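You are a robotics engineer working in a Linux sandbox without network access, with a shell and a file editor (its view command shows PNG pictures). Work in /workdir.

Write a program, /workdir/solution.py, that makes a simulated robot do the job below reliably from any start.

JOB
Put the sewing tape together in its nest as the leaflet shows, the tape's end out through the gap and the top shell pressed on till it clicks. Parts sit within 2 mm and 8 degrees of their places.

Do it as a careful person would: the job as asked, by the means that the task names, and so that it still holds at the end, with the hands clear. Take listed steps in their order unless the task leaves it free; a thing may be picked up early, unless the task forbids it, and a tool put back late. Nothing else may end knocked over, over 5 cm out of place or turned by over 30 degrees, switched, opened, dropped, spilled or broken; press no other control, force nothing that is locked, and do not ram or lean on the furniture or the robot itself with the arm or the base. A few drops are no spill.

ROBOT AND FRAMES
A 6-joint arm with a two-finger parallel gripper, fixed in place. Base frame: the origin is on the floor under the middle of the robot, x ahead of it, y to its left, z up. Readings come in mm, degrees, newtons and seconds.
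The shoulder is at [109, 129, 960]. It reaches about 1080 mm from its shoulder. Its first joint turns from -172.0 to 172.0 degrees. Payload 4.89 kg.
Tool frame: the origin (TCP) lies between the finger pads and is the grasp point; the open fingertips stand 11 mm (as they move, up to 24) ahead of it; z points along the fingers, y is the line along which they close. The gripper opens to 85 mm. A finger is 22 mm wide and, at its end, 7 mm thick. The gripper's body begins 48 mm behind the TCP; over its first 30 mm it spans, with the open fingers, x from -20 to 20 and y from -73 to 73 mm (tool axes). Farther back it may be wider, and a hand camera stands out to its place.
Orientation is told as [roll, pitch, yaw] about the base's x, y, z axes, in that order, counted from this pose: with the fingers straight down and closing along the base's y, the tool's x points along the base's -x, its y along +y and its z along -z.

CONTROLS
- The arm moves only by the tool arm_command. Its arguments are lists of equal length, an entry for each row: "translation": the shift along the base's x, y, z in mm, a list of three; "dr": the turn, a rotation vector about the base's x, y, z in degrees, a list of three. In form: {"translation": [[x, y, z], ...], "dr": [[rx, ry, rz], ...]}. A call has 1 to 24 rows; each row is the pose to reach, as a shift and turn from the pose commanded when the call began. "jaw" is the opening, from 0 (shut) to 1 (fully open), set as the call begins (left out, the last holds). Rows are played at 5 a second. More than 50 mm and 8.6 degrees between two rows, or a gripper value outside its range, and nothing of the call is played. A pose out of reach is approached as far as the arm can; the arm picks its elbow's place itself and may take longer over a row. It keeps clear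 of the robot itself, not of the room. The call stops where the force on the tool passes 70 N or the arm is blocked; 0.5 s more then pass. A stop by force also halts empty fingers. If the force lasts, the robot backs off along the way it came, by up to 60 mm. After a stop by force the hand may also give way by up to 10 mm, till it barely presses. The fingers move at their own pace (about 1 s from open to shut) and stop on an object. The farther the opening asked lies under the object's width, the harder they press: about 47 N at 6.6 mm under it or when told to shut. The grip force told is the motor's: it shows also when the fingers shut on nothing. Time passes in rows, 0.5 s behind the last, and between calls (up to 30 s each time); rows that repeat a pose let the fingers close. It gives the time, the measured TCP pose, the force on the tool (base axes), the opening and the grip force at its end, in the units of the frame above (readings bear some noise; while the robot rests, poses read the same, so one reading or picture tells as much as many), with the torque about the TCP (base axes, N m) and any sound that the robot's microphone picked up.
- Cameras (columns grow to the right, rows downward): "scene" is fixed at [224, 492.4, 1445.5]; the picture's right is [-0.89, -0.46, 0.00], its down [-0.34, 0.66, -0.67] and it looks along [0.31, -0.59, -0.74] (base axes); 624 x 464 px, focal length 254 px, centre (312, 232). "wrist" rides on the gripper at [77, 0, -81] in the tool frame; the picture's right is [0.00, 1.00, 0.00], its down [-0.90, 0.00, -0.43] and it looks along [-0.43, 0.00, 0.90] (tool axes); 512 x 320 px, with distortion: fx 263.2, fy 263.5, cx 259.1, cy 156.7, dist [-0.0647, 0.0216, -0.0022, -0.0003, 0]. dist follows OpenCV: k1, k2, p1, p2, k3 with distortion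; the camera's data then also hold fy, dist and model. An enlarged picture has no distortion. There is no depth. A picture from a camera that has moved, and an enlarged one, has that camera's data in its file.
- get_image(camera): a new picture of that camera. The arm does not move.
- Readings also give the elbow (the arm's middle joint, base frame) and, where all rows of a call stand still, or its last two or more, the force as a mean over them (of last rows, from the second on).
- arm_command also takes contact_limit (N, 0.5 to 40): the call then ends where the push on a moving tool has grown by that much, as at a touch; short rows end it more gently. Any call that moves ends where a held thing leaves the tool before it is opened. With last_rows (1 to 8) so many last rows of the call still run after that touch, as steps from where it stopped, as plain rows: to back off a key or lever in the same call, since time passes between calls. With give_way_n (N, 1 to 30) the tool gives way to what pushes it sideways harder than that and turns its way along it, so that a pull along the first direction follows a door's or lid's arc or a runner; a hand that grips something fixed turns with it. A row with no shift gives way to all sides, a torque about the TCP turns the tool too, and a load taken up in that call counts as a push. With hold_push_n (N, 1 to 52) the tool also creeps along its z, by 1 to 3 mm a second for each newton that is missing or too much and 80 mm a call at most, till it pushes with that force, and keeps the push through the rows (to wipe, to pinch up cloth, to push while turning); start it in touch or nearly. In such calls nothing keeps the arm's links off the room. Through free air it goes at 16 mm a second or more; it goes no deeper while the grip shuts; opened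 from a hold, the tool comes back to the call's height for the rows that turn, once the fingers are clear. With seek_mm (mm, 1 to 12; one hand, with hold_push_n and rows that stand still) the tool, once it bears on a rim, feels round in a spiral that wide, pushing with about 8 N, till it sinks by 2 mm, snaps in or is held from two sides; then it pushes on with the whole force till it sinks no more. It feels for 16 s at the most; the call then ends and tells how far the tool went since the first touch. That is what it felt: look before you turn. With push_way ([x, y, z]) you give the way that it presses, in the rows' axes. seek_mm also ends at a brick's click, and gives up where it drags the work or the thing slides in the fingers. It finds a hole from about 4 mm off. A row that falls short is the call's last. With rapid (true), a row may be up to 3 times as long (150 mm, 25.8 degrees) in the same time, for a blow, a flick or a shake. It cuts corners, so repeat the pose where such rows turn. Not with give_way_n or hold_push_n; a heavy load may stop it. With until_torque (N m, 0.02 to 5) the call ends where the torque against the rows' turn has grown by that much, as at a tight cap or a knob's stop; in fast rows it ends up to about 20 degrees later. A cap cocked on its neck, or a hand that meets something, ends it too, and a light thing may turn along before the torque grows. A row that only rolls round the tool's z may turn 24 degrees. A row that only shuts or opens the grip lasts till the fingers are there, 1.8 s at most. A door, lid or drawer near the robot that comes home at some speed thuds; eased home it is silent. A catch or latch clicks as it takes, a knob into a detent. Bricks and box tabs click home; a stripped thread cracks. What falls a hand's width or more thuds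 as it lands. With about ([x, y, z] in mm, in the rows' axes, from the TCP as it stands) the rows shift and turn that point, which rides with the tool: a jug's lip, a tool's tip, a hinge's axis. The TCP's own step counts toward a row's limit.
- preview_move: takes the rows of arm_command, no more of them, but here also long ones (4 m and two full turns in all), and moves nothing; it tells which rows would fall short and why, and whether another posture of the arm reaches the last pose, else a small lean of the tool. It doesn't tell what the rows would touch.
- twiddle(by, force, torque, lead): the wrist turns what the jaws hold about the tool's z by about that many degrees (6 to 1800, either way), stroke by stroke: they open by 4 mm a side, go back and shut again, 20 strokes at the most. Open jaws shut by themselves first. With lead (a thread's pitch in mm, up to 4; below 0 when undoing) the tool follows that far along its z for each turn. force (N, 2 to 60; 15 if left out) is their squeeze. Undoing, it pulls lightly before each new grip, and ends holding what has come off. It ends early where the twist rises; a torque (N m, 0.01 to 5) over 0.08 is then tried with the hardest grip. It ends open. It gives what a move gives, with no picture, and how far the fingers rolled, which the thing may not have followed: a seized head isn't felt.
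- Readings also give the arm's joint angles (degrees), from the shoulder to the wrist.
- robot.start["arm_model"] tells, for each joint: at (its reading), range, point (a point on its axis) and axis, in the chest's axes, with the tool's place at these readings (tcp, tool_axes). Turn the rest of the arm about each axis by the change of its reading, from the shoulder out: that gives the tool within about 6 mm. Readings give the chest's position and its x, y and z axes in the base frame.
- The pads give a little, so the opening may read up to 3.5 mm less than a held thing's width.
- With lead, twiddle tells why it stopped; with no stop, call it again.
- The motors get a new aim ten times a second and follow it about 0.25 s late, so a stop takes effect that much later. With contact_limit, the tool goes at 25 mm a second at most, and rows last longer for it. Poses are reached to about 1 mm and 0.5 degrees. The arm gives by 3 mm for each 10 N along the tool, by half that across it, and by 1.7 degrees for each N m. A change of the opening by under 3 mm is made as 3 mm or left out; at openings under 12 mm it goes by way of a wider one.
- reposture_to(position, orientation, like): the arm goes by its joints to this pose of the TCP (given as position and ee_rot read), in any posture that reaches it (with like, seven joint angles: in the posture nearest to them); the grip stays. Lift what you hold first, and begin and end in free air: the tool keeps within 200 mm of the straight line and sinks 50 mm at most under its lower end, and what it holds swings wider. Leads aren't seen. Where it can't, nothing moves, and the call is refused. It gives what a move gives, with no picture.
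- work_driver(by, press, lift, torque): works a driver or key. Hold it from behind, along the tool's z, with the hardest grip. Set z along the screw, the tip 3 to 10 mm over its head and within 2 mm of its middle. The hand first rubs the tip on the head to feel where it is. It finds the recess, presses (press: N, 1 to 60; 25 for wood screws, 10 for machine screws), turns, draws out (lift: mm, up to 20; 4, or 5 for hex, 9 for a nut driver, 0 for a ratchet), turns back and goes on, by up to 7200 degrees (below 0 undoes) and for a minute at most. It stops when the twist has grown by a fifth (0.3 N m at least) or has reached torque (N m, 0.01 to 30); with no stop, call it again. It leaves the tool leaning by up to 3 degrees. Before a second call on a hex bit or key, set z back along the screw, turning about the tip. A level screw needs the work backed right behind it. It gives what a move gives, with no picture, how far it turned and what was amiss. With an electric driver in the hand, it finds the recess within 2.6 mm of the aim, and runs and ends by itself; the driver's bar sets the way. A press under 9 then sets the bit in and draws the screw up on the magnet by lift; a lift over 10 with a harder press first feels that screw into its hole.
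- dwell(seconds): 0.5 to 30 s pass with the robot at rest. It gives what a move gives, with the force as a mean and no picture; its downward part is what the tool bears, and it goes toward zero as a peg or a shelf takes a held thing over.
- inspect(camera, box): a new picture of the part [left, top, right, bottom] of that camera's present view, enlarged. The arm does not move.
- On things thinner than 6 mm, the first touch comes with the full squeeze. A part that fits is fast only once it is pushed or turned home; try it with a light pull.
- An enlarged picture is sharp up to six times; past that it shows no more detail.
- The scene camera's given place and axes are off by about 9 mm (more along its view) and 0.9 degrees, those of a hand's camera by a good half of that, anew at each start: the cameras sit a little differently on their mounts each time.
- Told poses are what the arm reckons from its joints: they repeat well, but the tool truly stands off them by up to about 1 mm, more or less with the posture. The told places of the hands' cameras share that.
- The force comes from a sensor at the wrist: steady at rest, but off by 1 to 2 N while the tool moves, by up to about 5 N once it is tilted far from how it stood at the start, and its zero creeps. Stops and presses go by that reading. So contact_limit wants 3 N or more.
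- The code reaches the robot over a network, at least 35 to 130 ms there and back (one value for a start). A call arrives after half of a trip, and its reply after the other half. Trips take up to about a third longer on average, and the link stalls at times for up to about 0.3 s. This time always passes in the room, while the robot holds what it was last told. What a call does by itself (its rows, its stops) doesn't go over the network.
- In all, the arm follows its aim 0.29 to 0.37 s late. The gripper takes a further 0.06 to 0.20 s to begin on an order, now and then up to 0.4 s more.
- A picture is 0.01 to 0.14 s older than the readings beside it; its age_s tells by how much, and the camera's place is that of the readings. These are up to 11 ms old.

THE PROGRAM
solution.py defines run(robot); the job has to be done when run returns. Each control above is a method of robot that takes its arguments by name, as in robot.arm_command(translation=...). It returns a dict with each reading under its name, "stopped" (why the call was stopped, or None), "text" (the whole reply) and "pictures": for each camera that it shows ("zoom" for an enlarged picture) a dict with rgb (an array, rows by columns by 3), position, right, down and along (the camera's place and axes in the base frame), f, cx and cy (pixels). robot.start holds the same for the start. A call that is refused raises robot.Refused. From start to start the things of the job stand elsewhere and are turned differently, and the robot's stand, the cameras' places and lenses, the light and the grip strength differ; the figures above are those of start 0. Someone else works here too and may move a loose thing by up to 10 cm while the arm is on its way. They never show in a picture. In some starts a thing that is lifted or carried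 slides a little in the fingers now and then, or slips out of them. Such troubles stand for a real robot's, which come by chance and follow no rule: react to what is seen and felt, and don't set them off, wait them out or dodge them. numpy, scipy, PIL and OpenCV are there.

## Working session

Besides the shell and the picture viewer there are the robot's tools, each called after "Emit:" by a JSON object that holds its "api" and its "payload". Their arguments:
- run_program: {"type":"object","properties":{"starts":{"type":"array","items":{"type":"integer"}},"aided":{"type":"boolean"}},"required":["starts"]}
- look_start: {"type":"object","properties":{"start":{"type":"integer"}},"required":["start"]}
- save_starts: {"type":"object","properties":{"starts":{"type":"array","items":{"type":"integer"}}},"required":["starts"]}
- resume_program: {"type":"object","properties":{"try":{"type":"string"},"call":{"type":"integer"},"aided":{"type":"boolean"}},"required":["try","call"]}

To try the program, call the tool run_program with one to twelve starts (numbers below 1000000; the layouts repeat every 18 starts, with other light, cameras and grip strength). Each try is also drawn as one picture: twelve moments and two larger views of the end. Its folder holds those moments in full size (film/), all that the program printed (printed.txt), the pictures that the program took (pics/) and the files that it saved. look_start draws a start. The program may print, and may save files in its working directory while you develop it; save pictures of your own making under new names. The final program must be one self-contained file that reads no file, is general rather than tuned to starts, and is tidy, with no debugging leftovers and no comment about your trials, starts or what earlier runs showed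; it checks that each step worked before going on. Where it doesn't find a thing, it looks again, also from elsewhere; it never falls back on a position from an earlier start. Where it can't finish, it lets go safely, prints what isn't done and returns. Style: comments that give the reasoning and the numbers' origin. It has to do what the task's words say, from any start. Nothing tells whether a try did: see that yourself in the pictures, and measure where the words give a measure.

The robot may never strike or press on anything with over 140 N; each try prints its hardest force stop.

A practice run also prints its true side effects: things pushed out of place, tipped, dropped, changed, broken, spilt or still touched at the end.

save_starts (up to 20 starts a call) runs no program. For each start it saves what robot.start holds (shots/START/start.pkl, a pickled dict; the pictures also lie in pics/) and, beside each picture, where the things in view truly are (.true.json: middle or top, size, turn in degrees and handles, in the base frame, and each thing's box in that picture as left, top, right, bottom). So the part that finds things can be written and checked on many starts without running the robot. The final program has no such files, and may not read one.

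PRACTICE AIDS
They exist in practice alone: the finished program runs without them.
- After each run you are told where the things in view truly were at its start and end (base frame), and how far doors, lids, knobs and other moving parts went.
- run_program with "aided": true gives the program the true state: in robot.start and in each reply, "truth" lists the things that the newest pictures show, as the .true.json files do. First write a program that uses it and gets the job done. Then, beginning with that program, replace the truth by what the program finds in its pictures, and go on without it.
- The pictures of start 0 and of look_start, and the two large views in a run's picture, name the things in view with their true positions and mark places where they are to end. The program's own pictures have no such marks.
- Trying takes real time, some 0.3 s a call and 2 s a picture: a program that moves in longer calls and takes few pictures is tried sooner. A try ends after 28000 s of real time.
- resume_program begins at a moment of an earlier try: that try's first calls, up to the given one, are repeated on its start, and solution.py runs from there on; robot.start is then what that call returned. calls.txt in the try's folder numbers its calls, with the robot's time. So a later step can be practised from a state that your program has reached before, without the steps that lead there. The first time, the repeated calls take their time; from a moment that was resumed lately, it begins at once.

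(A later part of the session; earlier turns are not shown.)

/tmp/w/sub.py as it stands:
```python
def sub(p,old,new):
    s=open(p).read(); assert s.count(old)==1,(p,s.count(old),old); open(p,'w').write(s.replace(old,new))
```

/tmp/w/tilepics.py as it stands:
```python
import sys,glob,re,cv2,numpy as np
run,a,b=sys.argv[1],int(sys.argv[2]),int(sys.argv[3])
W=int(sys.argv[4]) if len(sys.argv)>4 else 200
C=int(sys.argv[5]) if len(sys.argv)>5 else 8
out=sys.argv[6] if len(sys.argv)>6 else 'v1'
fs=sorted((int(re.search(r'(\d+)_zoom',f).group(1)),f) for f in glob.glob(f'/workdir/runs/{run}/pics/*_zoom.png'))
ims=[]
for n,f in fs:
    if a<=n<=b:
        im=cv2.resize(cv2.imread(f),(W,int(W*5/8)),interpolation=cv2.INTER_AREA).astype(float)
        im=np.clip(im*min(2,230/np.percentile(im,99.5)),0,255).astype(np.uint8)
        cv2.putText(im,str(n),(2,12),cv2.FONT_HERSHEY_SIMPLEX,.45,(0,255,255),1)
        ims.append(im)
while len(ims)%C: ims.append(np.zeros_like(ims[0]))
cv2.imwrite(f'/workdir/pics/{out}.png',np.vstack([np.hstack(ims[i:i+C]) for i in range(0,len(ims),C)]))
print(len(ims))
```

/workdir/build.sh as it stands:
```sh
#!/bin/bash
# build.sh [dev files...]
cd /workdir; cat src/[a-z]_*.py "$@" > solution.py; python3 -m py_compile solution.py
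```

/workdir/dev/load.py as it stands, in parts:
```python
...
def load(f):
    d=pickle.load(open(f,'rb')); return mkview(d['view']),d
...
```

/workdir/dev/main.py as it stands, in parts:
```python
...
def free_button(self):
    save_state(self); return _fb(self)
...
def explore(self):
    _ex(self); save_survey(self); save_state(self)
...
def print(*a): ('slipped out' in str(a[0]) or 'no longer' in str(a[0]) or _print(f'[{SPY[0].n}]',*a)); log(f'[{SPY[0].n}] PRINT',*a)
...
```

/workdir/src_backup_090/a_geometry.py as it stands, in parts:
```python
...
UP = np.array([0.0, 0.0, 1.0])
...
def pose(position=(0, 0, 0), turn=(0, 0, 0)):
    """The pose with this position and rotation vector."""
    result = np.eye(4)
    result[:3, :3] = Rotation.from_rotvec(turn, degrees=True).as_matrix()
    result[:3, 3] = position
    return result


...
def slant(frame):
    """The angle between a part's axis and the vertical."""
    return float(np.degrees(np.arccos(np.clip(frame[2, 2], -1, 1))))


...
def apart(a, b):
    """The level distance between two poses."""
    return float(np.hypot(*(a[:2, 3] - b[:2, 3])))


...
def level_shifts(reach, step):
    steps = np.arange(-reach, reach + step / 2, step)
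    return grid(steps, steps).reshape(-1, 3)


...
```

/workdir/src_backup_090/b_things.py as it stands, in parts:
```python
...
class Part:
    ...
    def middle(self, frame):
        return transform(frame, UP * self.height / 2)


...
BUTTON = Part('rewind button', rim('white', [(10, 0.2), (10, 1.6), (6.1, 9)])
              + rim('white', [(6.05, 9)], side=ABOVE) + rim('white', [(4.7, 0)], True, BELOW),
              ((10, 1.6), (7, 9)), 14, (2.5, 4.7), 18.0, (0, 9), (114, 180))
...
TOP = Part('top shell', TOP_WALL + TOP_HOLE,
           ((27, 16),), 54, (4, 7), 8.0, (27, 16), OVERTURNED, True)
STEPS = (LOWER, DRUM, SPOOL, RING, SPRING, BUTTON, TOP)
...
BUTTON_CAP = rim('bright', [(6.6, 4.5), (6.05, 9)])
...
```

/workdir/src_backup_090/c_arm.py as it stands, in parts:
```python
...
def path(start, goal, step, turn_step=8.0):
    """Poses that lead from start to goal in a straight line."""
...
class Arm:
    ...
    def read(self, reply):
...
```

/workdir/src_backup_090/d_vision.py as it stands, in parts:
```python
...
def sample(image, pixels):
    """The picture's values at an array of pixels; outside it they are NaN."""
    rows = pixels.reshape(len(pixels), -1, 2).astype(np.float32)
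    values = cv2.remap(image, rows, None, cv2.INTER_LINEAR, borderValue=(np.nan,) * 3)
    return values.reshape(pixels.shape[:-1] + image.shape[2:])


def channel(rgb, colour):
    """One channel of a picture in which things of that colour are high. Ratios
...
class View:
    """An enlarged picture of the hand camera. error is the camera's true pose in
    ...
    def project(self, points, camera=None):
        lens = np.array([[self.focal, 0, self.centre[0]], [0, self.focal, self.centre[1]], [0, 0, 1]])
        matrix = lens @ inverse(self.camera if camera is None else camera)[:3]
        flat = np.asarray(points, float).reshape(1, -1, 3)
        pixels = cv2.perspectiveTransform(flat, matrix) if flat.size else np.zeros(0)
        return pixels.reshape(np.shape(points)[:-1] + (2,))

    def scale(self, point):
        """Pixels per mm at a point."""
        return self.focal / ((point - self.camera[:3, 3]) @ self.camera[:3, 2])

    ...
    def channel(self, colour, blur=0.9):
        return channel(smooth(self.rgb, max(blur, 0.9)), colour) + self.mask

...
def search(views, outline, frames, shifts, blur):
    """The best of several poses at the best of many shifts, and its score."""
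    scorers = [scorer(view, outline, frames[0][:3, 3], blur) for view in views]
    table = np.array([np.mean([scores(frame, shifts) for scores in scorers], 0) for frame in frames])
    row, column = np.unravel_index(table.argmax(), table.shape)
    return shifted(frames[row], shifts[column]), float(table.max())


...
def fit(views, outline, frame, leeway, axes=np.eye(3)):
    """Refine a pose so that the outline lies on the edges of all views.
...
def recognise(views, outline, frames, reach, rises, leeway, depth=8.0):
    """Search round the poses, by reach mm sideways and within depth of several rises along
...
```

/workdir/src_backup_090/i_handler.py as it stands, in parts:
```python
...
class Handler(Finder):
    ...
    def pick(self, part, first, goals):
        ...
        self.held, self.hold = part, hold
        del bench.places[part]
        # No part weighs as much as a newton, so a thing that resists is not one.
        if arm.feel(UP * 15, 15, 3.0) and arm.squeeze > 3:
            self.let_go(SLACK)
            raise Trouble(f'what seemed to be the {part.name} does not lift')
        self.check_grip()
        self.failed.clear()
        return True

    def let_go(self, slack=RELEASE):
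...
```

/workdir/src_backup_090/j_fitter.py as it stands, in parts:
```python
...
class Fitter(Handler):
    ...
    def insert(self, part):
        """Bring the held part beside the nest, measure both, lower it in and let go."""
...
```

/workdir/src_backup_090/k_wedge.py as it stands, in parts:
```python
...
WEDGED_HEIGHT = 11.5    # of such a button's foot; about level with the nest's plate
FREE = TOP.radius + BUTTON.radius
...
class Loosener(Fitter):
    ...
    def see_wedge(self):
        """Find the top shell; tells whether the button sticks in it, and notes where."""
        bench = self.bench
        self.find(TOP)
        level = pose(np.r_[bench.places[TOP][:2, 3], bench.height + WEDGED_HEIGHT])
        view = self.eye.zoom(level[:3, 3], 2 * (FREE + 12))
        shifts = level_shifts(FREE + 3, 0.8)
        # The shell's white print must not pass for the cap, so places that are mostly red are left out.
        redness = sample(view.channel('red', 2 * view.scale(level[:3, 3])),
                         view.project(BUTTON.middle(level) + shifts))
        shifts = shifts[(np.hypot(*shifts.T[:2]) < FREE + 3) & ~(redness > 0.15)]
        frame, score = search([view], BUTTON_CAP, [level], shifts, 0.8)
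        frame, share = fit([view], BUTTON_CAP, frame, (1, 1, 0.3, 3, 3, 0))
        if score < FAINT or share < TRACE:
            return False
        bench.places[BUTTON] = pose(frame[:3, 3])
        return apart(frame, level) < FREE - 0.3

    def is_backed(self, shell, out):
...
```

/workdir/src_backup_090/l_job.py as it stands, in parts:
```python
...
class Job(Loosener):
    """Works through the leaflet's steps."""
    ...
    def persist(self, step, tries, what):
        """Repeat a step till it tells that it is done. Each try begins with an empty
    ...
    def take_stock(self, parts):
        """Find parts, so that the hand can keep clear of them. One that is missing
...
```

View /workdir/pics/v1.png

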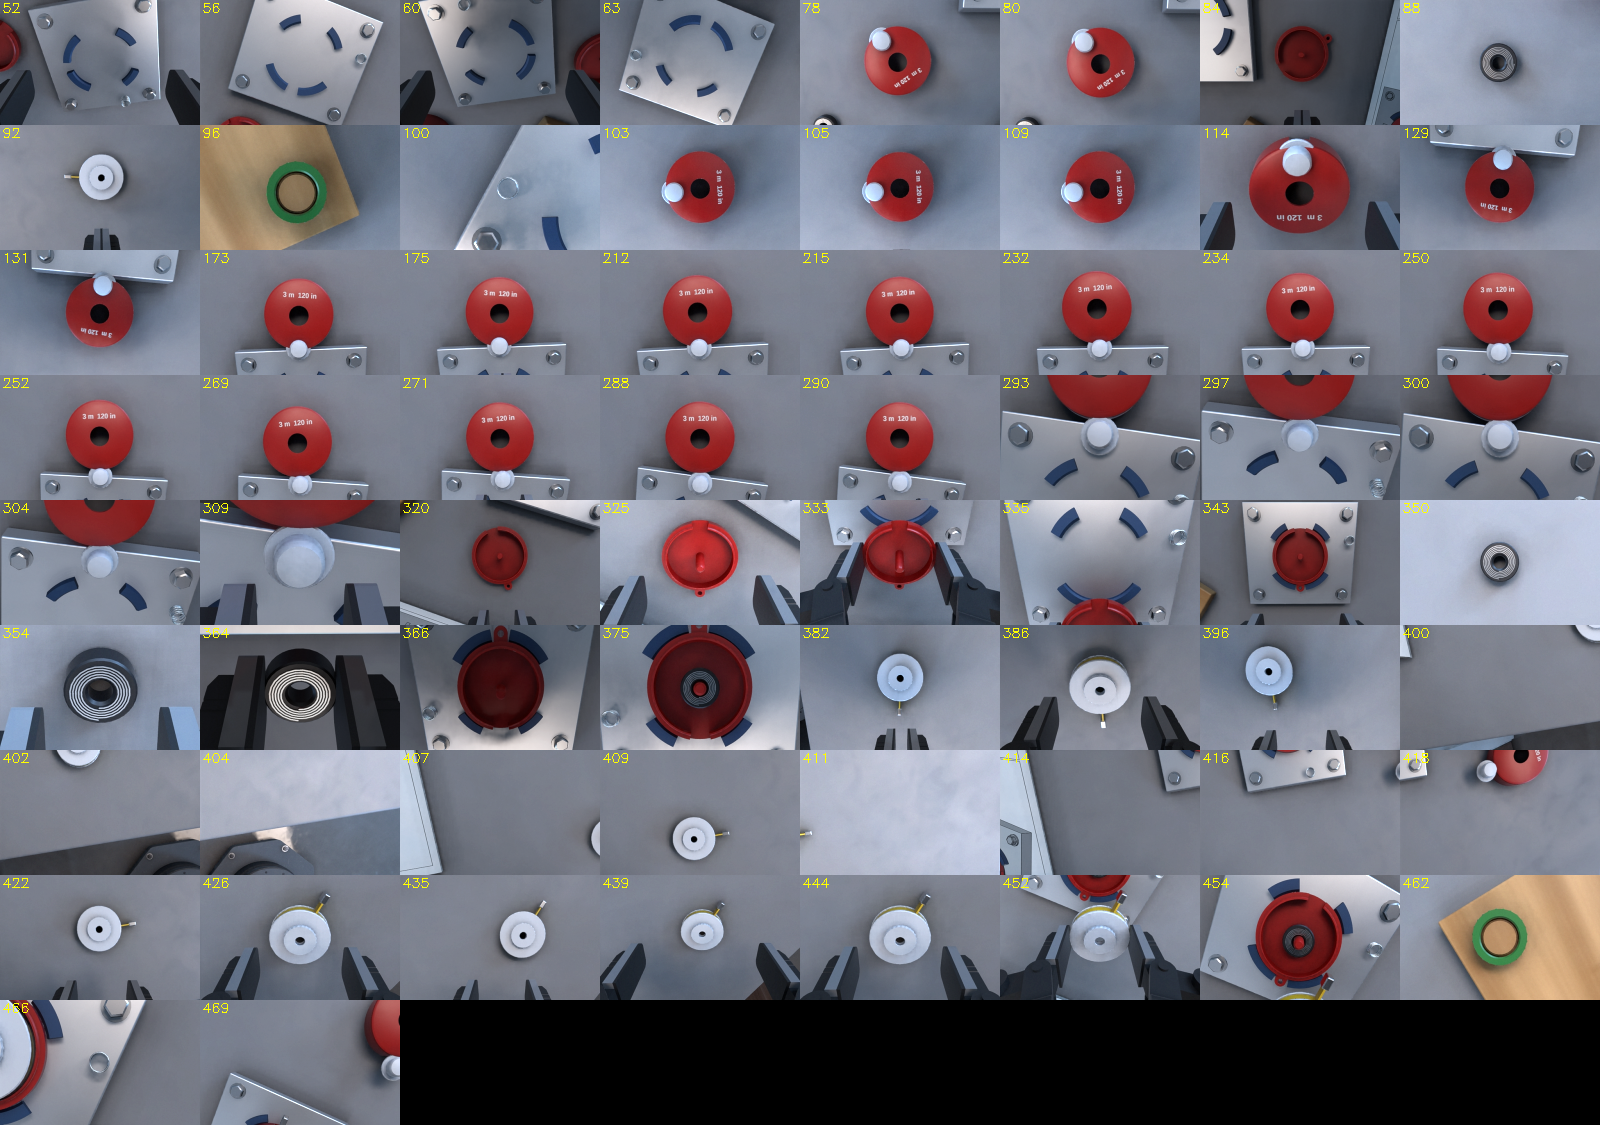

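View /workdir/pics/v2.png

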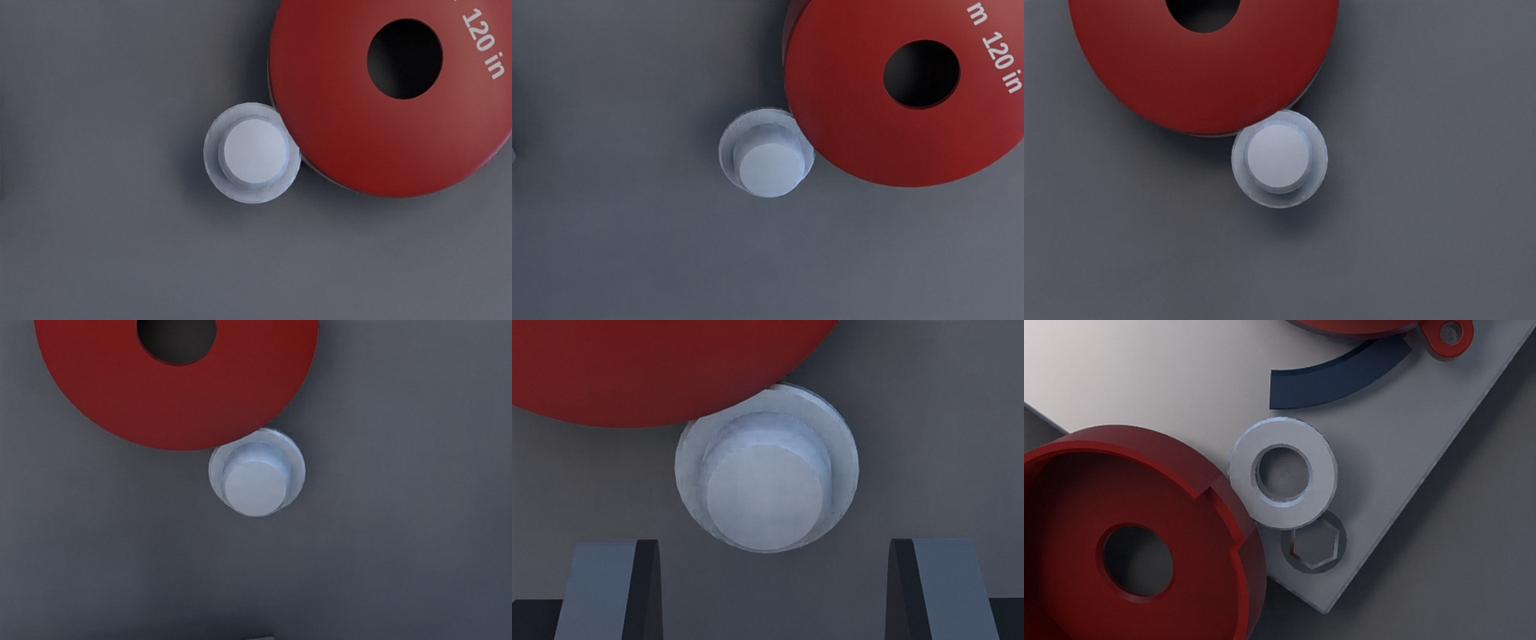

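```bash
cd /workdir && cat dev/load.py | head -40; cat runs/092_start175/pics/290_zoom.json; cat dev/hook.py | head -80; cat dev/main.py; cat dev/t_resume.py
```

```text
import pickle,glob,sys,numpy as np,cv2
src=''.join(open(f).read() for f in sorted(glob.glob('/workdir/src/[a-z]_*.py')))
exec(compile(src,'src','exec'),globals())
np.set_printoptions(precision=2,suppress=True,linewidth=200)
PARTS={p.name:p for p in STEPS}
def mkview(d,margin=0.7):
    v=View.__new__(View); v.__dict__.update(d); v.rgb=v.rgb.astype('f4')
    if 'mask' not in d:
        v.mask=np.zeros(v.rgb.shape[:2],'f4')
        for c in list(transform(v.tool,box_corners(hand_boxes(v.gap)[:6]+np.array([[-margin],[margin]]))))+d.get('hidden',[]): v.hide(c)
    v.mask=v.mask.astype('f4')
    return v
def load(f):
    d=pickle.load(open(f,'rb')); return mkview(d['view']),d
def overlay(v,outline,frame,img=None,k=2,gain=1.0):
    im=(v.rgb*gain if img is None else np.repeat(((img-np.nanpercentile(img,1))/(np.nanpercentile(img,99)-np.nanpercentile(img,1))*255)[...,None],3,2)).clip(0,255).astype('u1')
    im=cv2.resize(im,None,fx=k,fy=k,interpolation=cv2.INTER_CUBIC)
    if outline is not None:
        pts,_=visible_edge(v,outline,frame); P=transform(frame,pts)
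        for u in v.project(P[v.shows(P)]): cv2.circle(im,tuple(np.round(u*k+(k-1)/2).astype(int)),1,(255,255,0),-1)
    return im
def crop(v,part,F,n=200,h=None,draw=True):
    h=(h or part.span/2)*v.scale(F[:3,3]); k=n/(2*h); u=v.project(part.middle(F))
    im=overlay(v,part.outline if draw else None,F,k=k)
    return cv2.getRectSubPix(im,(n,n),tuple(map(float,u*k)))
def tile(ims,cols):
    ims=list(ims)
    while len(ims)%cols: ims.append(ims[0]*0)
    return np.vstack([np.hstack(ims[i:i+cols]) for i in range(0,len(ims),cols)])
def label(im,t): im=np.ascontiguousarray(im); cv2.putText(im,t,(2,12),0,.4,(0,255,255),1); return im
def save(name,im): cv2.imwrite(name,im[...,::-1])
def survey(s):
    d=pickle.load(open(glob.glob(f'/workdir/runs/03[12]_start{s}/sv.pkl')[0],'rb')); return [mkview(x,7) for x in d['views']],d['T']
import json
TN={'lower shell':'lower tape shell','spring drum':'spring drum','spool':'tape spool','brake ring':'brake ring','button spring':'button spring','rewind button':'rewind button','top shell':'top tape shell'}
def truth(s):
    s%=18; T={}
    for f in glob.glob(f'/workdir/runs/00[56]_start{s}/truth.pkl'):
        d=pickle.load(open(f,'rb'))
        for k in d:
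{"position": [667.7, 184.0, 891.5], "right": [-0.99, -0.1406, -0.0023], "down": [-0.1369, 0.9603, 0.2432], "along": [-0.032, 0.2411, -0.97], "f": 448.4, "cx": 256.8, "cy": 272.5, "age_s": 0.051}

# ======== development hook ========
import pickle, time, traceback
np.set_printoptions(precision=2, suppress=True, linewidth=200)
TN={'lower shell':'lower tape shell','spring drum':'spring drum','spool':'tape spool','brake ring':'brake ring','button spring':'button spring','rewind button':'rewind button','top shell':'top tape shell'}
SPY=[None]
def log(*a): open('log.txt','a').write(' '.join(str(round(x,2) if isinstance(x,float) else x) for x in a)+'\n')
class Spy:
    def __init__(s,r):
        s.r=r; s.start=r.start; s.Refused=r.Refused; s.T={}; s.n=0; s.cnt=0; s.upd(r.start); SPY[0]=s
    def upd(s,o):
        for t in o.get('truth',[]): s.T[t['name']]=t
    def __getattr__(s,k):
        f=getattr(s.r,k)
        def g(**kw):
            o=f(**kw); s.upd(o); s.n+=1
            if 'position' in o and k!='dwell' and k!='inspect':
                extra={a:(round(b,3) if isinstance(b,float) else b) for a,b in kw.items() if a not in('translation','dr')}
                log(f"      {s.n} t={o['time']} rows={len(kw.get('dr',[]))} {extra or ''} -> {o['position']} {o['ee_rot']} F={o['ft_force']} gap={o['finger_gap']} g={o['finger_force']} {(o['stopped'] or '')[:50]} {o.get('heard','')}")
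            return o
        return g
def vdict(view):
    d=dict(view.__dict__); d['rgb']=d['rgb'].astype('u1'); d['mask']=d['mask'].astype('f2'); return d
def fs(F): return '%s yaw %.1f slant %.1f'%(F[:3,3],heading(F[:3,0]),slant(F))
def note(tag,views,part,frame,share):
    s=SPY[0]; s.cnt+=1; t=s.T.get(TN.get(part.name)) if part else None
    log(f'[{s.n}] #{s.cnt} {tag} {part.name if part else ""}',fs(frame),'match %.2f'%share,('| true',t['centre'],t.get('foot_top_z'),t['yaw'],t['tilt']) if t else '')
    pickle.dump(dict(view=vdict(views[-1]),views=[vdict(v) for v in views[:-1]],tag=tag,part=part and part.name,frame=frame,share=share,truth=t),open(f'n{s.cnt:03d}.pkl','wb'))
def _byo(outline):
    return next((p for p in STEPS if p.outline is outline),None)
_fit=fit
def fit(views,outline,frame,*a,**k):
    F,sh=_fit(views,outline,frame,*a,**k)
    import sys; who=sys._getframe(1).f_code.co_name
    if who=='match_in': who=sys._getframe(2).f_code.co_name.replace('<genexpr>','recognise')
    if who!='recognise': note(who,views,_byo(outline),F,sh)
    return F,sh
_rec=recognise
def recognise(views,outline,frames,*a,**k):
    F,sh=_rec(views,outline,frames,*a,**k); note('rec%d'%len(frames),views,_byo(outline),F,sh); return F,sh
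def trace(cls,*names):
    for name in names:
        if not hasattr(cls,name): continue
        def mk(f,name):
            def g(self,*a,**k):
                log(f'[{SPY[0].n}] > {name}',*[x.name for x in a if isinstance(x,Part)])
                try: r=f(self,*a,**k)
                except Trouble as e: log(f'[{SPY[0].n}] ! {name}: {e}'); raise
                if isinstance(r,(float,bool)): log(f'[{SPY[0].n}] < {name}',r)
                return r
            return g
        setattr(cls,name,mk(getattr(cls,name),name))
def save_state(job):
    s=SPY[0]; b=dict(job.bench.__dict__); b['seated']=[p.name for p in b['seated']]; b['places']={p.name:f for p,f in b['places'].items()}
    j={k:v for k,v in job.__dict__.items() if k not in('arm','eye','bench','held','overview')}
    pickle.dump(dict(bench=b,eye={k:v for k,v in job.eye.__dict__.items() if k not in('robot','arm')},job=j,held=job.held and job.held.name,aim=job.arm.aim,T=s.T,n=s.n,cnt=s.cnt),open(f'state_{s.n}.pkl','wb')); log('   state',s.n)
def load_state(robot,f,cls):
    import os
    d=pickle.load(open(f,'rb')); P={p.name:p for p in STEPS}; robot=Spy(robot)
    job=cls.__new__(cls); job.arm=Arm(robot); job.eye=Eye.__new__(Eye); job.eye.__dict__.update(d['eye'],robot=robot,arm=job.arm)
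    job.bench=Bench(); job.bench.__dict__.update(d['bench']); job.bench.seated=[P[n] for n in d['bench']['seated']]; job.bench.places={P[n]:f for n,f in d['bench']['places'].items()}
    job.__dict__.update(d['job']); job.held=P.get(d['held']); job.arm.aim=d['aim']; robot.T=d['T']; robot.n=d['n']; robot.cnt=d['cnt']; job.overview=[]
    sv=os.path.dirname(f)+'/sv.pkl'
    if os.path.exists(sv):
        for x in pickle.load(open(sv,'rb'))['views']:
            v=View.__new__(View); v.__dict__.update(x); v.rgb=v.rgb.astype('f4'); v.mask=v.mask.astype('f4'); job.overview.append(v)
    return job
def save_survey(job): pickle.dump(dict(views=[vdict(v) for v in job.overview],T=SPY[0].T,nest=job.bench.nest,height=job.bench.height,wood=job.bench.wood,leaflet=job.bench.leaflet),open('sv.pkl','wb'))
_key=key_angle
def key_angle(view,part,frame):
    F=_key(view,part,frame)
    import sys
    if sys._getframe(1).f_code.co_name=='centre_tape': note('tape',[view],part,frame if F is None else F,0.0 if F is None else 1.0); log('   tape turn',None if F is None else float(turn_between(frame,F)))
    return F
_run=run
trace(Job,'feel_height','calibrate','survey','find','pick','insert','sink','set_aside','put_down','move_aside','see_wedge','back_shell','push_button','rock_button','reach_down','feel_seated','press','close','see_hold','see_stack','confirm','sweep_tape','centre_tape','drag_free')
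_adv=Job.advance
def advance(self):
    save_state(self); return _adv(self)
Job.advance=advance
_fb=Job.free_button
def free_button(self):
    save_state(self); return _fb(self)
Job.free_button=free_button
_ex=Job.explore
def explore(self):
    _ex(self); save_survey(self); save_state(self)
Job.explore=explore
_print=print
def print(*a): ('slipped out' in str(a[0]) or 'no longer' in str(a[0]) or _print(f'[{SPY[0].n}]',*a)); log(f'[{SPY[0].n}] PRINT',*a)
def run(robot):
    _run(Spy(robot))
    print('cpu %.0f'%time.process_time())


# ======== development: resume from the logged state that matches the start ========
import glob
def run(robot):
    best=None
    for f in open('/workdir/dev/resume_list.txt').read().split():
        d=pickle.load(open('/workdir/runs/'+f,'rb')); e=np.linalg.norm(d['aim'][:3,3]-robot.start['position'])
        if best is None or e<best[0]: best=(e,f)
    job=load_state(robot,'/workdir/runs/'+best[1],Job); print('from',best)
    n0=len(job.bench.seated); job.rounds=0
    try:
        job.persist(lambda: job.advance() or len(job.bench.seated)>n0,10,'x'); print('done')
    except GiveUp as e: print('GIVEUP',e)
    job.withdraw()
```

```bash
cd /workdir && cat > /tmp/w/wd1.py <<'EOF'
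exec(open('/workdir/dev/load.py').read())
def pv(run,n):
    d=json.load(open(f'/workdir/runs/{run}/pics/{n:03d}_zoom.json')); d['rgb']=cv2.imread(f'/workdir/runs/{run}/pics/{n:03d}_zoom.png')[...,::-1]
    return View(d,np.eye(4))
def wedge(run,n):
    view=pv(run,n)
    # shell
    ray=view.camera[:3,:3]@np.r_[(np.array([256,160])-view.centre)/view.focal,1]; p=view.camera[:3,3]+ray*(741-view.camera[2,3])/ray[2]; p[2]=730
    F,m=recognise([view],TOP.outline,[pose(p)],18,(0,12),(0.3,0.3,0))
    level=pose(F[:3,3]+UP*WEDGED_HEIGHT)
    shifts = level_shifts(FREE + 3, 0.8)
    redness = sample(view.channel('red', 2 * view.scale(level[:3, 3])), view.project(BUTTON.middle(level) + shifts))
    shifts = shifts[(np.hypot(*shifts.T[:2]) < FREE + 3) & ~(redness > 0.15)]
    frame, score = search([view], BUTTON_CAP, [level], shifts, 0.8)
    frame, share = fit([view], BUTTON_CAP, frame, (1, 1, 0.3, 3, 3, 0))
    f2,s2=search([view],BUTTON.outline,[level],shifts,0.8); f2,sh2=fit([view],BUTTON.outline,f2,(1,1,0.3,3,3,0))
    print(n,'top %.2f'%m,'cap score %.2f share %.2f r %.1f'%(score,share,apart(frame,level)),'| full %.2f %.2f r %.1f'%(s2,sh2,apart(f2,level)))
if __name__=='__main__':
  for n in (80,105,131,175,215,234,252,271,290): wedge('092_start175',n)
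EOF
python3 /tmp/w/wd1.py; grep -h "see_wedge" runs/0[5-8]*/log.txt | grep match | awk '{print $NF}' | sort -n | awk '{a[NR]=$1} END{print NR; for(i=1;i<=NR;i+=int(NR/25)) printf "%s ",a[i]}'
```

```text
80 top 0.96 cap score 0.85 share 0.75 r 20.7 | full 0.59 0.40 r 20.5
105 top 0.97 cap score 0.84 share 0.65 r 20.6 | full 0.55 0.40 r 20.5
131 top 0.95 cap score 0.94 share 0.72 r 20.3 | full 0.45 0.22 r 20.4
175 top 0.94 cap score 0.95 share 0.83 r 25.0 | full 0.55 0.56 r 26.2
215 top 0.95 cap score 0.92 share 0.82 r 26.7 | full 0.57 0.58 r 27.9
234 top 0.97 cap score 0.88 share 0.76 r 30.0 | full 0.61 0.66 r 31.2
252 top 0.96 cap score 0.84 share 0.72 r 33.3 | full 0.61 0.74 r 33.0
271 top 0.97 cap score 0.84 share 0.71 r 32.4 | full 0.60 0.67 r 33.3
290 top 0.97 cap score 0.72 share 0.65 r 35.4 | full 0.67 0.74 r 35.9
136
0.01 0.08 0.10 0.11 0.12 0.14 0.14 0.15 0.15 0.17 0.19 0.19 0.21 0.24 0.40 0.56 0.64 0.67 0.69 0.71 0.74 0.74 0.75 0.76 0.78 0.81 0.82 0.90 
```

```bash
cd /workdir && python3 - <<'EOF'
import sys
sys.path.insert(0,'/tmp/w')
from sub import sub
p='src/k_wedge.py'
sub(p,'''        """Find the top shell; tells whether the button sticks in it, and notes where."""
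''','''        """Find the top shell; tells whether the button may stick in it, and notes where. The last
        millimetre of flange in the wall does not show, so within 3 mm only a pull can tell."""
''')
sub(p,'''        return apart(frame, level) < FREE - 0.3
''','''        return True
''')
EOF
cat > dev/t_wedge_only.py <<'EOF'


# ======== development: stop once the button is free ========
def assemble(self):
    self.explore()
    wedged = self.see_wedge()
    self.take_stock([part for part in STEPS if part not in self.bench.places])
    n=[0]
    def step():
        n[0]+=1; r=self.free_button(); return r
    if wedged: self.persist(step, 24, 'freeing')
    print('wedged',wedged,'rounds',n[0],'apart %.1f'%apart(self.bench.places[TOP],self.bench.places[BUTTON]),'slant %.0f'%slant(self.bench.places[BUTTON]))
Job.assemble=assemble
EOF
./build.sh dev/hook.py dev/t_wedge_only.py dev/main.py; python3 /tmp/w/tilepics.py 092_start168 150 260 200 8 v1
```

```text
24
```

View /workdir/pics/v1.png

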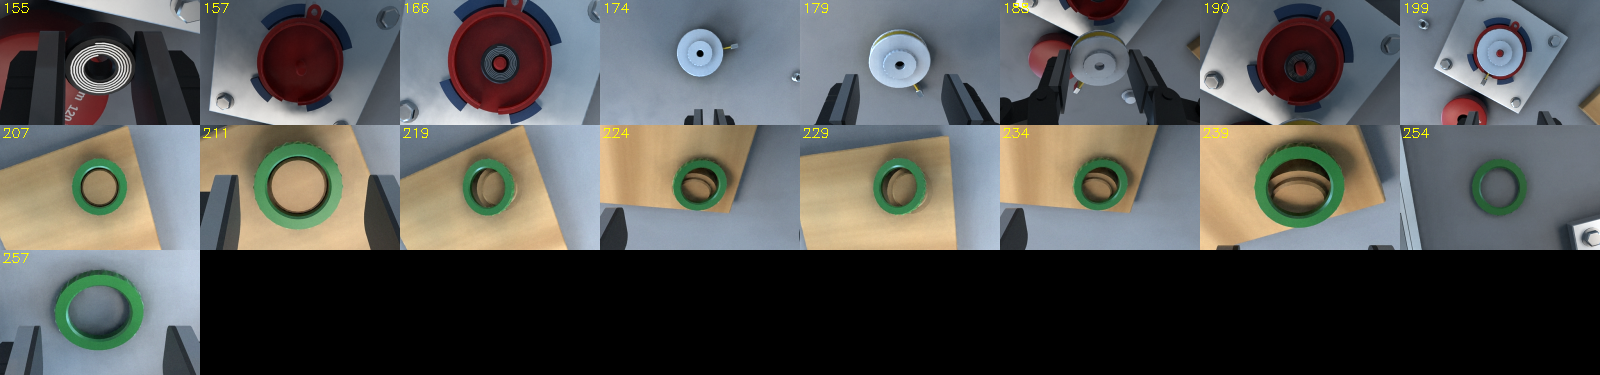

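Emit:
{"api": "run_program", "payload": {"starts": [175,157,139,121,103,85,169,151,133,171,153,135], "aided": true}}

```text
start 175: the program ran to its end; ended at 401 s after 253 calls; force stops 0; side effects: none; picture: runs/093_start175/film.png
truly, at the start (base frame, mm): lower tape shell middle [687.0, 371.0, 740.0], turned 32.0 degrees; spring drum middle [813.0, 102.0, 734.0], turned 86.0 degrees; tape spool middle [458.0, 270.0, 737.0], turned -2.0 degrees; brake ring middle [872.0, 335.0, 751.0], turned -35.0 degrees; button spring middle [613.0, 255.0, 745.0], turned 147.0 degrees; rewind button middle [740.0, 158.0, 747.0], turned -96.0 degrees; top tape shell middle [755.0, 170.0, 738.0], turned -56.0 degrees
truly, at the end (base frame, mm): lower tape shell middle [687.0, 371.0, 740.0], turned 32.0 degrees; tape spool middle [458.0, 270.0, 737.0], turned -2.0 degrees; brake ring middle [872.0, 335.0, 751.0], turned -35.0 degrees; button spring middle [613.0, 255.0, 745.0], turned 147.0 degrees; rewind button middle [667.0, 233.0, 747.0], turned 140.0 degrees; top tape shell middle [667.0, 190.0, 738.0], turned 179.0 degrees; small parts board middle [835.0, 326.0, 741.0], turned -35.0 degrees; sewing tape leaflet middle [667.0, 549.0, 863.0], turned -7.0 degrees; press ram middle [1077.0, 327.0, 797.0], turned 0.0 degrees
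[252] wedged True rounds 7 apart 42.4 slant 0
[252] The sewing tape is put together and its top shell is pressed home.
[253] cpu 40

start 157: the program ran to its end; ended at 505 s after 316 calls; force stops 1, the hardest at 70 N; side effects: none; picture: runs/093_start157/film.png
truly, at the start (base frame, mm): lower tape shell middle [687.0, 371.0, 740.0], turned 32.0 degrees; spring drum middle [813.0, 102.0, 734.0], turned 86.0 degrees; tape spool middle [458.0, 270.0, 737.0], turned -2.0 degrees; brake ring middle [872.0, 335.0, 751.0], turned -35.0 degrees; button spring middle [613.0, 255.0, 745.0], turned 147.0 degrees; rewind button middle [740.0, 158.0, 747.0], turned -96.0 degrees; top tape shell middle [755.0, 170.0, 738.0], turned -56.0 degrees
truly, at the end (base frame, mm): lower tape shell middle [687.0, 371.0, 740.0], turned 32.0 degrees; spring drum middle [813.0, 102.0, 734.0], turned 86.0 degrees; tape spool middle [458.0, 270.0, 737.0], turned -2.0 degrees; brake ring middle [872.0, 335.0, 751.0], turned -35.0 degrees; button spring middle [639.0, 270.0, 745.0], turned 146.0 degrees; rewind button middle [669.0, 231.0, 747.0], turned 139.0 degrees; top tape shell middle [672.0, 191.0, 738.0], turned -177.0 degrees; small parts board middle [835.0, 326.0, 741.0], turned -35.0 degrees; sewing tape leaflet middle [667.0, 549.0, 863.0], turned -7.0 degrees; press ram middle [1077.0, 327.0, 797.0], turned 0.0 degrees; eyelet die middle [1077.0, 265.0, 754.0], turned 0.0 degrees
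[179] the arm stopped: stopped in row 2: the force on the tool passed its limit at 70 N (the readings are from after the stop); the commanded pose is now the measured one; trying again
[315] wedged True rounds 8 apart 40.2 slant 2
[315] The sewing tape is put together and its top shell is pressed home.
[316] cpu 68

start 139: the program ran to its end; ended at 438 s after 256 calls; force stops 0; side effects: none; picture: runs/093_start139/film.png
truly, at the start (base frame, mm): lower tape shell middle [687.0, 371.0, 740.0], turned 32.0 degrees; spring drum middle [813.0, 102.0, 734.0], turned 86.0 degrees; tape spool middle [458.0, 270.0, 737.0], turned -2.0 degrees; rewind button middle [740.0, 158.0, 747.0], turned -96.0 degrees; top tape shell middle [755.0, 170.0, 738.0], turned -56.0 degrees
truly, at the end (base frame, mm): lower tape shell middle [687.0, 371.0, 740.0], turned 32.0 degrees; tape spool middle [458.0, 270.0, 737.0], turned -2.0 degrees; brake ring middle [872.0, 334.0, 751.0], turned -36.0 degrees; button spring middle [613.0, 255.0, 745.0], turned 147.0 degrees; rewind button middle [757.0, 243.0, 735.0], turned 134.0 degrees; top tape shell middle [667.0, 191.0, 738.0], turned 179.0 degrees; small parts board middle [835.0, 326.0, 741.0], turned -36.0 degrees; sewing tape leaflet middle [668.0, 549.0, 863.0], turned -7.0 degrees; press ram middle [1077.0, 327.0, 797.0], turned 0.0 degrees; tooling rack middle [1105.0, 265.0, 752.0], turned 0.0 degrees
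[255] wedged True rounds 7 apart 104.3 slant 0
[255] The sewing tape is put together and its top shell is pressed home.
[256] cpu 56

start 121: the program ran to its end; ended at 427 s after 260 calls; force stops 0; side effects: none; picture: runs/093_start121/film.png
truly, at the start (base frame, mm): lower tape shell middle [687.0, 371.0, 740.0], turned 32.0 degrees; spring drum middle [813.0, 102.0, 734.0], turned 86.0 degrees; tape spool middle [458.0, 270.0, 737.0], turned -2.0 degrees; rewind button middle [740.0, 158.0, 747.0], turned -96.0 degrees; top tape shell middle [755.0, 170.0, 738.0], turned -56.0 degrees; door lever middle [139.0, 772.0, 1021.0], turned to -0.0 degrees (shut 0.0, open 40.0)
truly, at the end (base frame, mm): lower tape shell middle [687.0, 371.0, 740.0], turned 32.0 degrees; spring drum middle [813.0, 102.0, 734.0], turned 86.0 degrees; tape spool middle [458.0, 270.0, 737.0], turned -2.0 degrees; brake ring middle [872.0, 334.0, 751.0], turned -36.0 degrees; button spring middle [613.0, 255.0, 745.0], turned 147.0 degrees; rewind button middle [664.0, 237.0, 747.0], turned 143.0 degrees; top tape shell middle [659.0, 191.0, 738.0], turned -179.0 degrees; small parts board middle [835.0, 326.0, 741.0], turned -36.0 degrees; sewing tape leaflet middle [668.0, 549.0, 863.0], turned -7.0 degrees; press ram middle [1077.0, 327.0, 797.0], turned 0.0 degrees
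truly, parts that move: door lever turns from 0 (shut) to 40 (open) degrees: -0 at the start, -0 to -0 on the way, -0 at the end
[259] wedged True rounds 7 apart 46.6 slant 2
[259] The sewing tape is put together and its top shell is pressed home.
[260] cpu 41

start 103: the program ran to its end; ended at 375 s after 238 calls; force stops 0; side effects: none; picture: runs/093_start103/film.png
truly, at the start (base frame, mm): lower tape shell middle [687.0, 371.0, 740.0], turned 32.0 degrees; tape spool middle [458.0, 270.0, 737.0], turned -2.0 degrees; top tape shell middle [755.0, 170.0, 738.0], turned -56.0 degrees; door lever middle [139.0, 772.0, 1021.0], turned to -0.0 degrees (shut 0.0, open 40.0); light switch rocker middle [500.0, 733.0, 1193.0], turned to 7.0 degrees (shut -7.0, open 7.0); door middle [-150.0, 772.0, 999.0], turned to 0.0 degrees (shut 0.0, open 100.0)
truly, at the end (base frame, mm): lower tape shell middle [687.0, 371.0, 740.0], turned 32.0 degrees; spring drum middle [813.0, 102.0, 734.0], turned 86.0 degrees; tape spool middle [458.0, 270.0, 737.0], turned -2.0 degrees; brake ring middle [872.0, 334.0, 751.0], turned -36.0 degrees; button spring middle [613.0, 255.0, 745.0], turned 147.0 degrees; rewind button middle [664.0, 229.0, 747.0], turned 140.0 degrees; top tape shell middle [672.0, 189.0, 738.0], turned -173.0 degrees; small parts board middle [835.0, 326.0, 741.0], turned -36.0 degrees; sewing tape leaflet middle [668.0, 549.0, 863.0], turned -7.0 degrees; press ram middle [1077.0, 327.0, 797.0], turned 0.0 degrees
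truly, parts that move: door lever turns from 0 (shut) to 40 (open) degrees: -0 at the start, -0 to -0 on the way, -0 at the end; light switch rocker turns from -7 (shut) to 7 (open) degrees: 7 at the start, 7 to 7 on the way, 7 at the end; door turns from 0 (shut) to 100 (open) degrees: 0 at the start, 0 to 0 on the way, 0 at the end
[237] wedged True rounds 6 apart 41.4 slant 1
[237] The sewing tape is put together and its top shell is pressed home.
[238] cpu 39

start 85: the program ran to its end; ended at 529 s after 300 calls; force stops 0; side effects: none; picture: runs/093_start85/film.png
truly, at the start (base frame, mm): lower tape shell middle [687.0, 371.0, 740.0], turned 32.0 degrees; tape spool middle [458.0, 270.0, 737.0], turned -2.0 degrees; brake ring middle [872.0, 334.0, 751.0], turned -36.0 degrees; top tape shell middle [755.0, 170.0, 738.0], turned -56.0 degrees; sewing tape leaflet middle [668.0, 549.0, 863.0], turned -7.0 degrees
truly, at the end (base frame, mm): lower tape shell middle [687.0, 371.0, 740.0], turned 32.0 degrees; tape spool middle [458.0, 270.0, 737.0], turned -2.0 degrees; brake ring middle [872.0, 334.0, 751.0], turned -36.0 degrees; button spring middle [613.0, 255.0, 745.0], turned 147.0 degrees; rewind button middle [674.0, 230.0, 749.0], turned 148.0 degrees; top tape shell middle [680.0, 191.0, 738.0], turned -176.0 degrees; small parts board middle [835.0, 326.0, 741.0], turned -36.0 degrees; sewing tape leaflet middle [668.0, 549.0, 863.0], turned -7.0 degrees; press ram middle [1077.0, 327.0, 797.0], turned 0.0 degrees
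[299] wedged True rounds 10 apart 41.5 slant 14
[299] The sewing tape is put together and its top shell is pressed home.
[300] cpu 57

start 169: the program ran to its end; ended at 262 s after 179 calls; force stops 0; side effects: none; picture: runs/093_start169/film.png
truly, at the start (base frame, mm): lower tape shell middle [757.0, 64.0, 740.0], turned 128.0 degrees; tape spool middle [660.0, 116.0, 737.0], turned -41.0 degrees; rewind button middle [843.0, 111.0, 747.0], turned -83.0 degrees; top tape shell middle [851.0, 78.0, 738.0], turned -46.0 degrees
truly, at the end (base frame, mm): lower tape shell middle [757.0, 64.0, 740.0], turned 128.0 degrees; spring drum middle [939.0, 290.0, 734.0], turned 62.0 degrees; tape spool middle [660.0, 116.0, 737.0], turned -41.0 degrees; button spring middle [796.0, 312.0, 733.0], turned -55.0 degrees; rewind button middle [816.0, 135.0, 735.0], turned 33.0 degrees; top tape shell middle [727.0, 220.0, 738.0], turned -152.0 degrees; small parts board middle [982.0, 150.0, 741.0], turned 27.0 degrees; sewing tape leaflet middle [773.0, 469.0, 863.0], turned 6.0 degrees
[178] wedged True rounds 2 apart 122.9 slant 0
[178] The sewing tape is put together and its top shell is pressed home.
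[179] cpu 51

start 151: the program ran to its end; ended at 188 s after 113 calls; force stops 0; side effects: none; picture: runs/093_start151/film.png
truly, at the start (base frame, mm): lower tape shell middle [757.0, 64.0, 740.0], turned 128.0 degrees; tape spool middle [660.0, 116.0, 737.0], turned -41.0 degrees; top tape shell middle [851.0, 78.0, 738.0], turned -46.0 degrees; door lever middle [289.0, 722.0, 1021.0], turned to -0.0 degrees (shut 0.0, open 40.0); light switch rocker middle [650.0, 683.0, 1193.0], turned to 7.0 degrees (shut -7.0, open 7.0); sewing tape leaflet middle [773.0, 469.0, 863.0], turned 6.0 degrees
truly, at the end (base frame, mm): lower tape shell middle [757.0, 64.0, 740.0], turned 128.0 degrees; spring drum middle [939.0, 290.0, 734.0], turned 62.0 degrees; tape spool middle [660.0, 116.0, 737.0], turned -41.0 degrees; brake ring middle [992.0, 186.0, 751.0], turned 27.0 degrees; button spring middle [796.0, 311.0, 733.0], turned -55.0 degrees; rewind button middle [845.0, 129.0, 735.0], turned -81.0 degrees; top tape shell middle [728.0, 221.0, 738.0], turned -152.0 degrees; small parts board middle [982.0, 150.0, 741.0], turned 27.0 degrees; sewing tape leaflet middle [773.0, 469.0, 863.0], turned 6.0 degrees; press ram middle [1227.0, 277.0, 797.0], turned 0.0 degrees; tooling rack middle [1255.0, 214.0, 752.0], turned 0.0 degrees
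truly, parts that move: door lever turns from 0 (shut) to 40 (open) degrees: -0 at the start, -0 to -0 on the way, -0 at the end; light switch rocker turns from -7 (shut) to 7 (open) degrees: 7 at the start, 7 to 7 on the way, 7 at the end
[112] wedged True rounds 2 apart 148.8 slant 0
[112] The sewing tape is put together and its top shell is pressed home.
[113] cpu 38

start 133: the program ran to its end; ended at 204 s after 120 calls; force stops 0; side effects: none; picture: runs/093_start133/film.png
truly, at the start (base frame, mm): lower tape shell middle [757.0, 64.0, 740.0], turned 128.0 degrees; tape spool middle [660.0, 116.0, 737.0], turned -41.0 degrees; rewind button middle [843.0, 111.0, 747.0], turned -83.0 degrees; top tape shell middle [851.0, 78.0, 738.0], turned -46.0 degrees
truly, at the end (base frame, mm): lower tape shell middle [757.0, 64.0, 740.0], turned 128.0 degrees; spring drum middle [939.0, 290.0, 734.0], turned 62.0 degrees; tape spool middle [660.0, 116.0, 737.0], turned -41.0 degrees; brake ring middle [992.0, 186.0, 751.0], turned 27.0 degrees; button spring middle [796.0, 311.0, 733.0], turned -55.0 degrees; rewind button middle [872.0, 90.0, 735.0], turned 8.0 degrees; top tape shell middle [727.0, 220.0, 738.0], turned -153.0 degrees; small parts board middle [982.0, 150.0, 741.0], turned 27.0 degrees; sewing tape leaflet middle [773.0, 469.0, 863.0], turned 6.0 degrees
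[119] wedged True rounds 2 apart 195.0 slant 176
[119] The sewing tape is put together and its top shell is pressed home.
[120] cpu 43

start 171: the program ran to its end; ended at 329 s after 184 calls; force stops 0; side effects: none; picture: runs/093_start171/film.png
truly, at the start (base frame, mm): lower tape shell middle [806.0, 97.0, 740.0], turned -140.0 degrees; spring drum middle [847.0, 172.0, 734.0], turned -158.0 degrees; tape spool middle [759.0, 324.0, 737.0], turned 175.0 degrees; brake ring middle [967.0, 306.0, 751.0], turned 18.0 degrees; rewind button middle [700.0, 345.0, 748.0], turned 62.0 degrees; top tape shell middle [678.0, 334.0, 738.0], turned 24.0 degrees
truly, at the end (base frame, mm): lower tape shell middle [806.0, 97.0, 740.0], turned -140.0 degrees; spring drum middle [847.0, 172.0, 734.0], turned -158.0 degrees; tape spool middle [759.0, 324.0, 737.0], turned 175.0 degrees; brake ring middle [967.0, 306.0, 751.0], turned 18.0 degrees; rewind button middle [713.0, 217.0, 747.0], turned 27.0 degrees; top tape shell middle [664.0, 228.0, 738.0], turned -20.0 degrees; small parts board middle [953.0, 271.0, 741.0], turned 18.0 degrees; sewing tape leaflet middle [721.0, 499.0, 863.0], turned 5.0 degrees
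[183] wedged True rounds 6 apart 49.6 slant 0
[183] The sewing tape is put together and its top shell is pressed home.
[184] cpu 39

start 153: the program ran to its end; ended at 445 s after 245 calls; force stops 0; side effects: none; picture: runs/093_start153/film.png
truly, at the start (base frame, mm): lower tape shell middle [806.0, 97.0, 740.0], turned -140.0 degrees; spring drum middle [847.0, 172.0, 734.0], turned -158.0 degrees; tape spool middle [759.0, 324.0, 737.0], turned 175.0 degrees; brake ring middle [967.0, 306.0, 751.0], turned 18.0 degrees; button spring middle [517.0, 223.0, 733.0], turned -71.0 degrees; rewind button middle [700.0, 345.0, 748.0], turned 62.0 degrees; top tape shell middle [678.0, 334.0, 738.0], turned 24.0 degrees; sewing tape leaflet middle [721.0, 499.0, 863.0], turned 5.0 degrees; light switch rocker middle [600.0, 683.0, 1193.0], turned to 7.0 degrees (shut -7.0, open 7.0)
truly, at the end (base frame, mm): lower tape shell middle [806.0, 97.0, 740.0], turned -140.0 degrees; spring drum middle [847.0, 172.0, 734.0], turned -158.0 degrees; tape spool middle [759.0, 324.0, 737.0], turned 175.0 degrees; brake ring middle [967.0, 306.0, 751.0], turned 18.0 degrees; rewind button middle [733.0, 124.0, 735.0], turned 36.0 degrees; top tape shell middle [676.0, 220.0, 738.0], turned -4.0 degrees; small parts board middle [953.0, 271.0, 741.0], turned 18.0 degrees; sewing tape leaflet middle [721.0, 499.0, 863.0], turned 5.0 degrees; press ram middle [1177.0, 277.0, 797.0], turned 0.0 degrees
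truly, parts that move: light switch rocker turns from -7 (shut) to 7 (open) degrees: 7 at the start, 7 to 7 on the way, 7 at the end
[244] wedged True rounds 9 apart 111.6 slant 0
[244] The sewing tape is put together and its top shell is pressed home.
[245] cpu 41

start 135: the program ran to its end; ended at 413 s after 236 calls; force stops 0; side effects: none; picture: runs/093_start135/film.png
truly, at the start (base frame, mm): lower tape shell middle [806.0, 97.0, 740.0], turned -140.0 degrees; spring drum middle [847.0, 173.0, 734.0], turned -158.0 degrees; tape spool middle [759.0, 325.0, 737.0], turned 175.0 degrees; button spring middle [517.0, 224.0, 733.0], turned -71.0 degrees; rewind button middle [700.0, 345.0, 748.0], turned 62.0 degrees; top tape shell middle [678.0, 335.0, 738.0], turned 24.0 degrees
truly, at the end (base frame, mm): lower tape shell middle [806.0, 97.0, 740.0], turned -140.0 degrees; spring drum middle [847.0, 173.0, 734.0], turned -158.0 degrees; tape spool middle [759.0, 325.0, 737.0], turned 175.0 degrees; brake ring middle [967.0, 306.0, 751.0], turned 18.0 degrees; rewind button middle [733.0, 123.0, 735.0], turned 37.0 degrees; top tape shell middle [677.0, 220.0, 738.0], turned 81.0 degrees; small parts board middle [952.0, 272.0, 741.0], turned 18.0 degrees; sewing tape leaflet middle [721.0, 500.0, 863.0], turned 5.0 degrees; eyelet die middle [1177.0, 215.0, 754.0], turned 0.0 degrees; press ram middle [1177.0, 277.0, 797.0], turned 0.0 degrees; return spring middle [1205.0, 155.0, 755.0], turned 0.0 degrees
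[235] wedged True rounds 8 apart 111.0 slant 0
[235] The sewing tape is put together and its top shell is pressed home.
[236] cpu 39
```

```bash
cd /workdir && ./build.sh && grep -n -i -E "truth|pickle|open\(|debug|trial" solution.py; awk 'length>110' solution.py; wc -l solution.py; cp solution.py final_v5.py; diff final_v4.py final_v5.py; python3 - <<'EOF'
import ast,re,collections
src=open('/workdir/solution.py').read()
tree=ast.parse(src)
names=set()
for n in ast.walk(tree):
    if isinstance(n,(ast.FunctionDef,ast.ClassDef)): names.add(n.name)
    elif isinstance(n,ast.Name) and isinstance(n.ctx,ast.Store): names.add(n.id)
    elif isinstance(n,ast.alias): names.add(n.asname or n.name)
print([n for n in names if len(re.findall(r'\b'+n+r'\b',src))<2])
EOF
```

```text
2125 solution.py
1893c1893,1894
<         """Find the top shell; tells whether the button sticks in it, and notes where."""
---
>         """Find the top shell; tells whether the button may stick in it, and notes where. The last
>         millimetre of flange in the wall does not show, so within 3 mm only a pull can tell."""
1908c1909
<         return apart(frame, level) < FREE - 0.3
---
>         return True
['__add__', 'run']
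```

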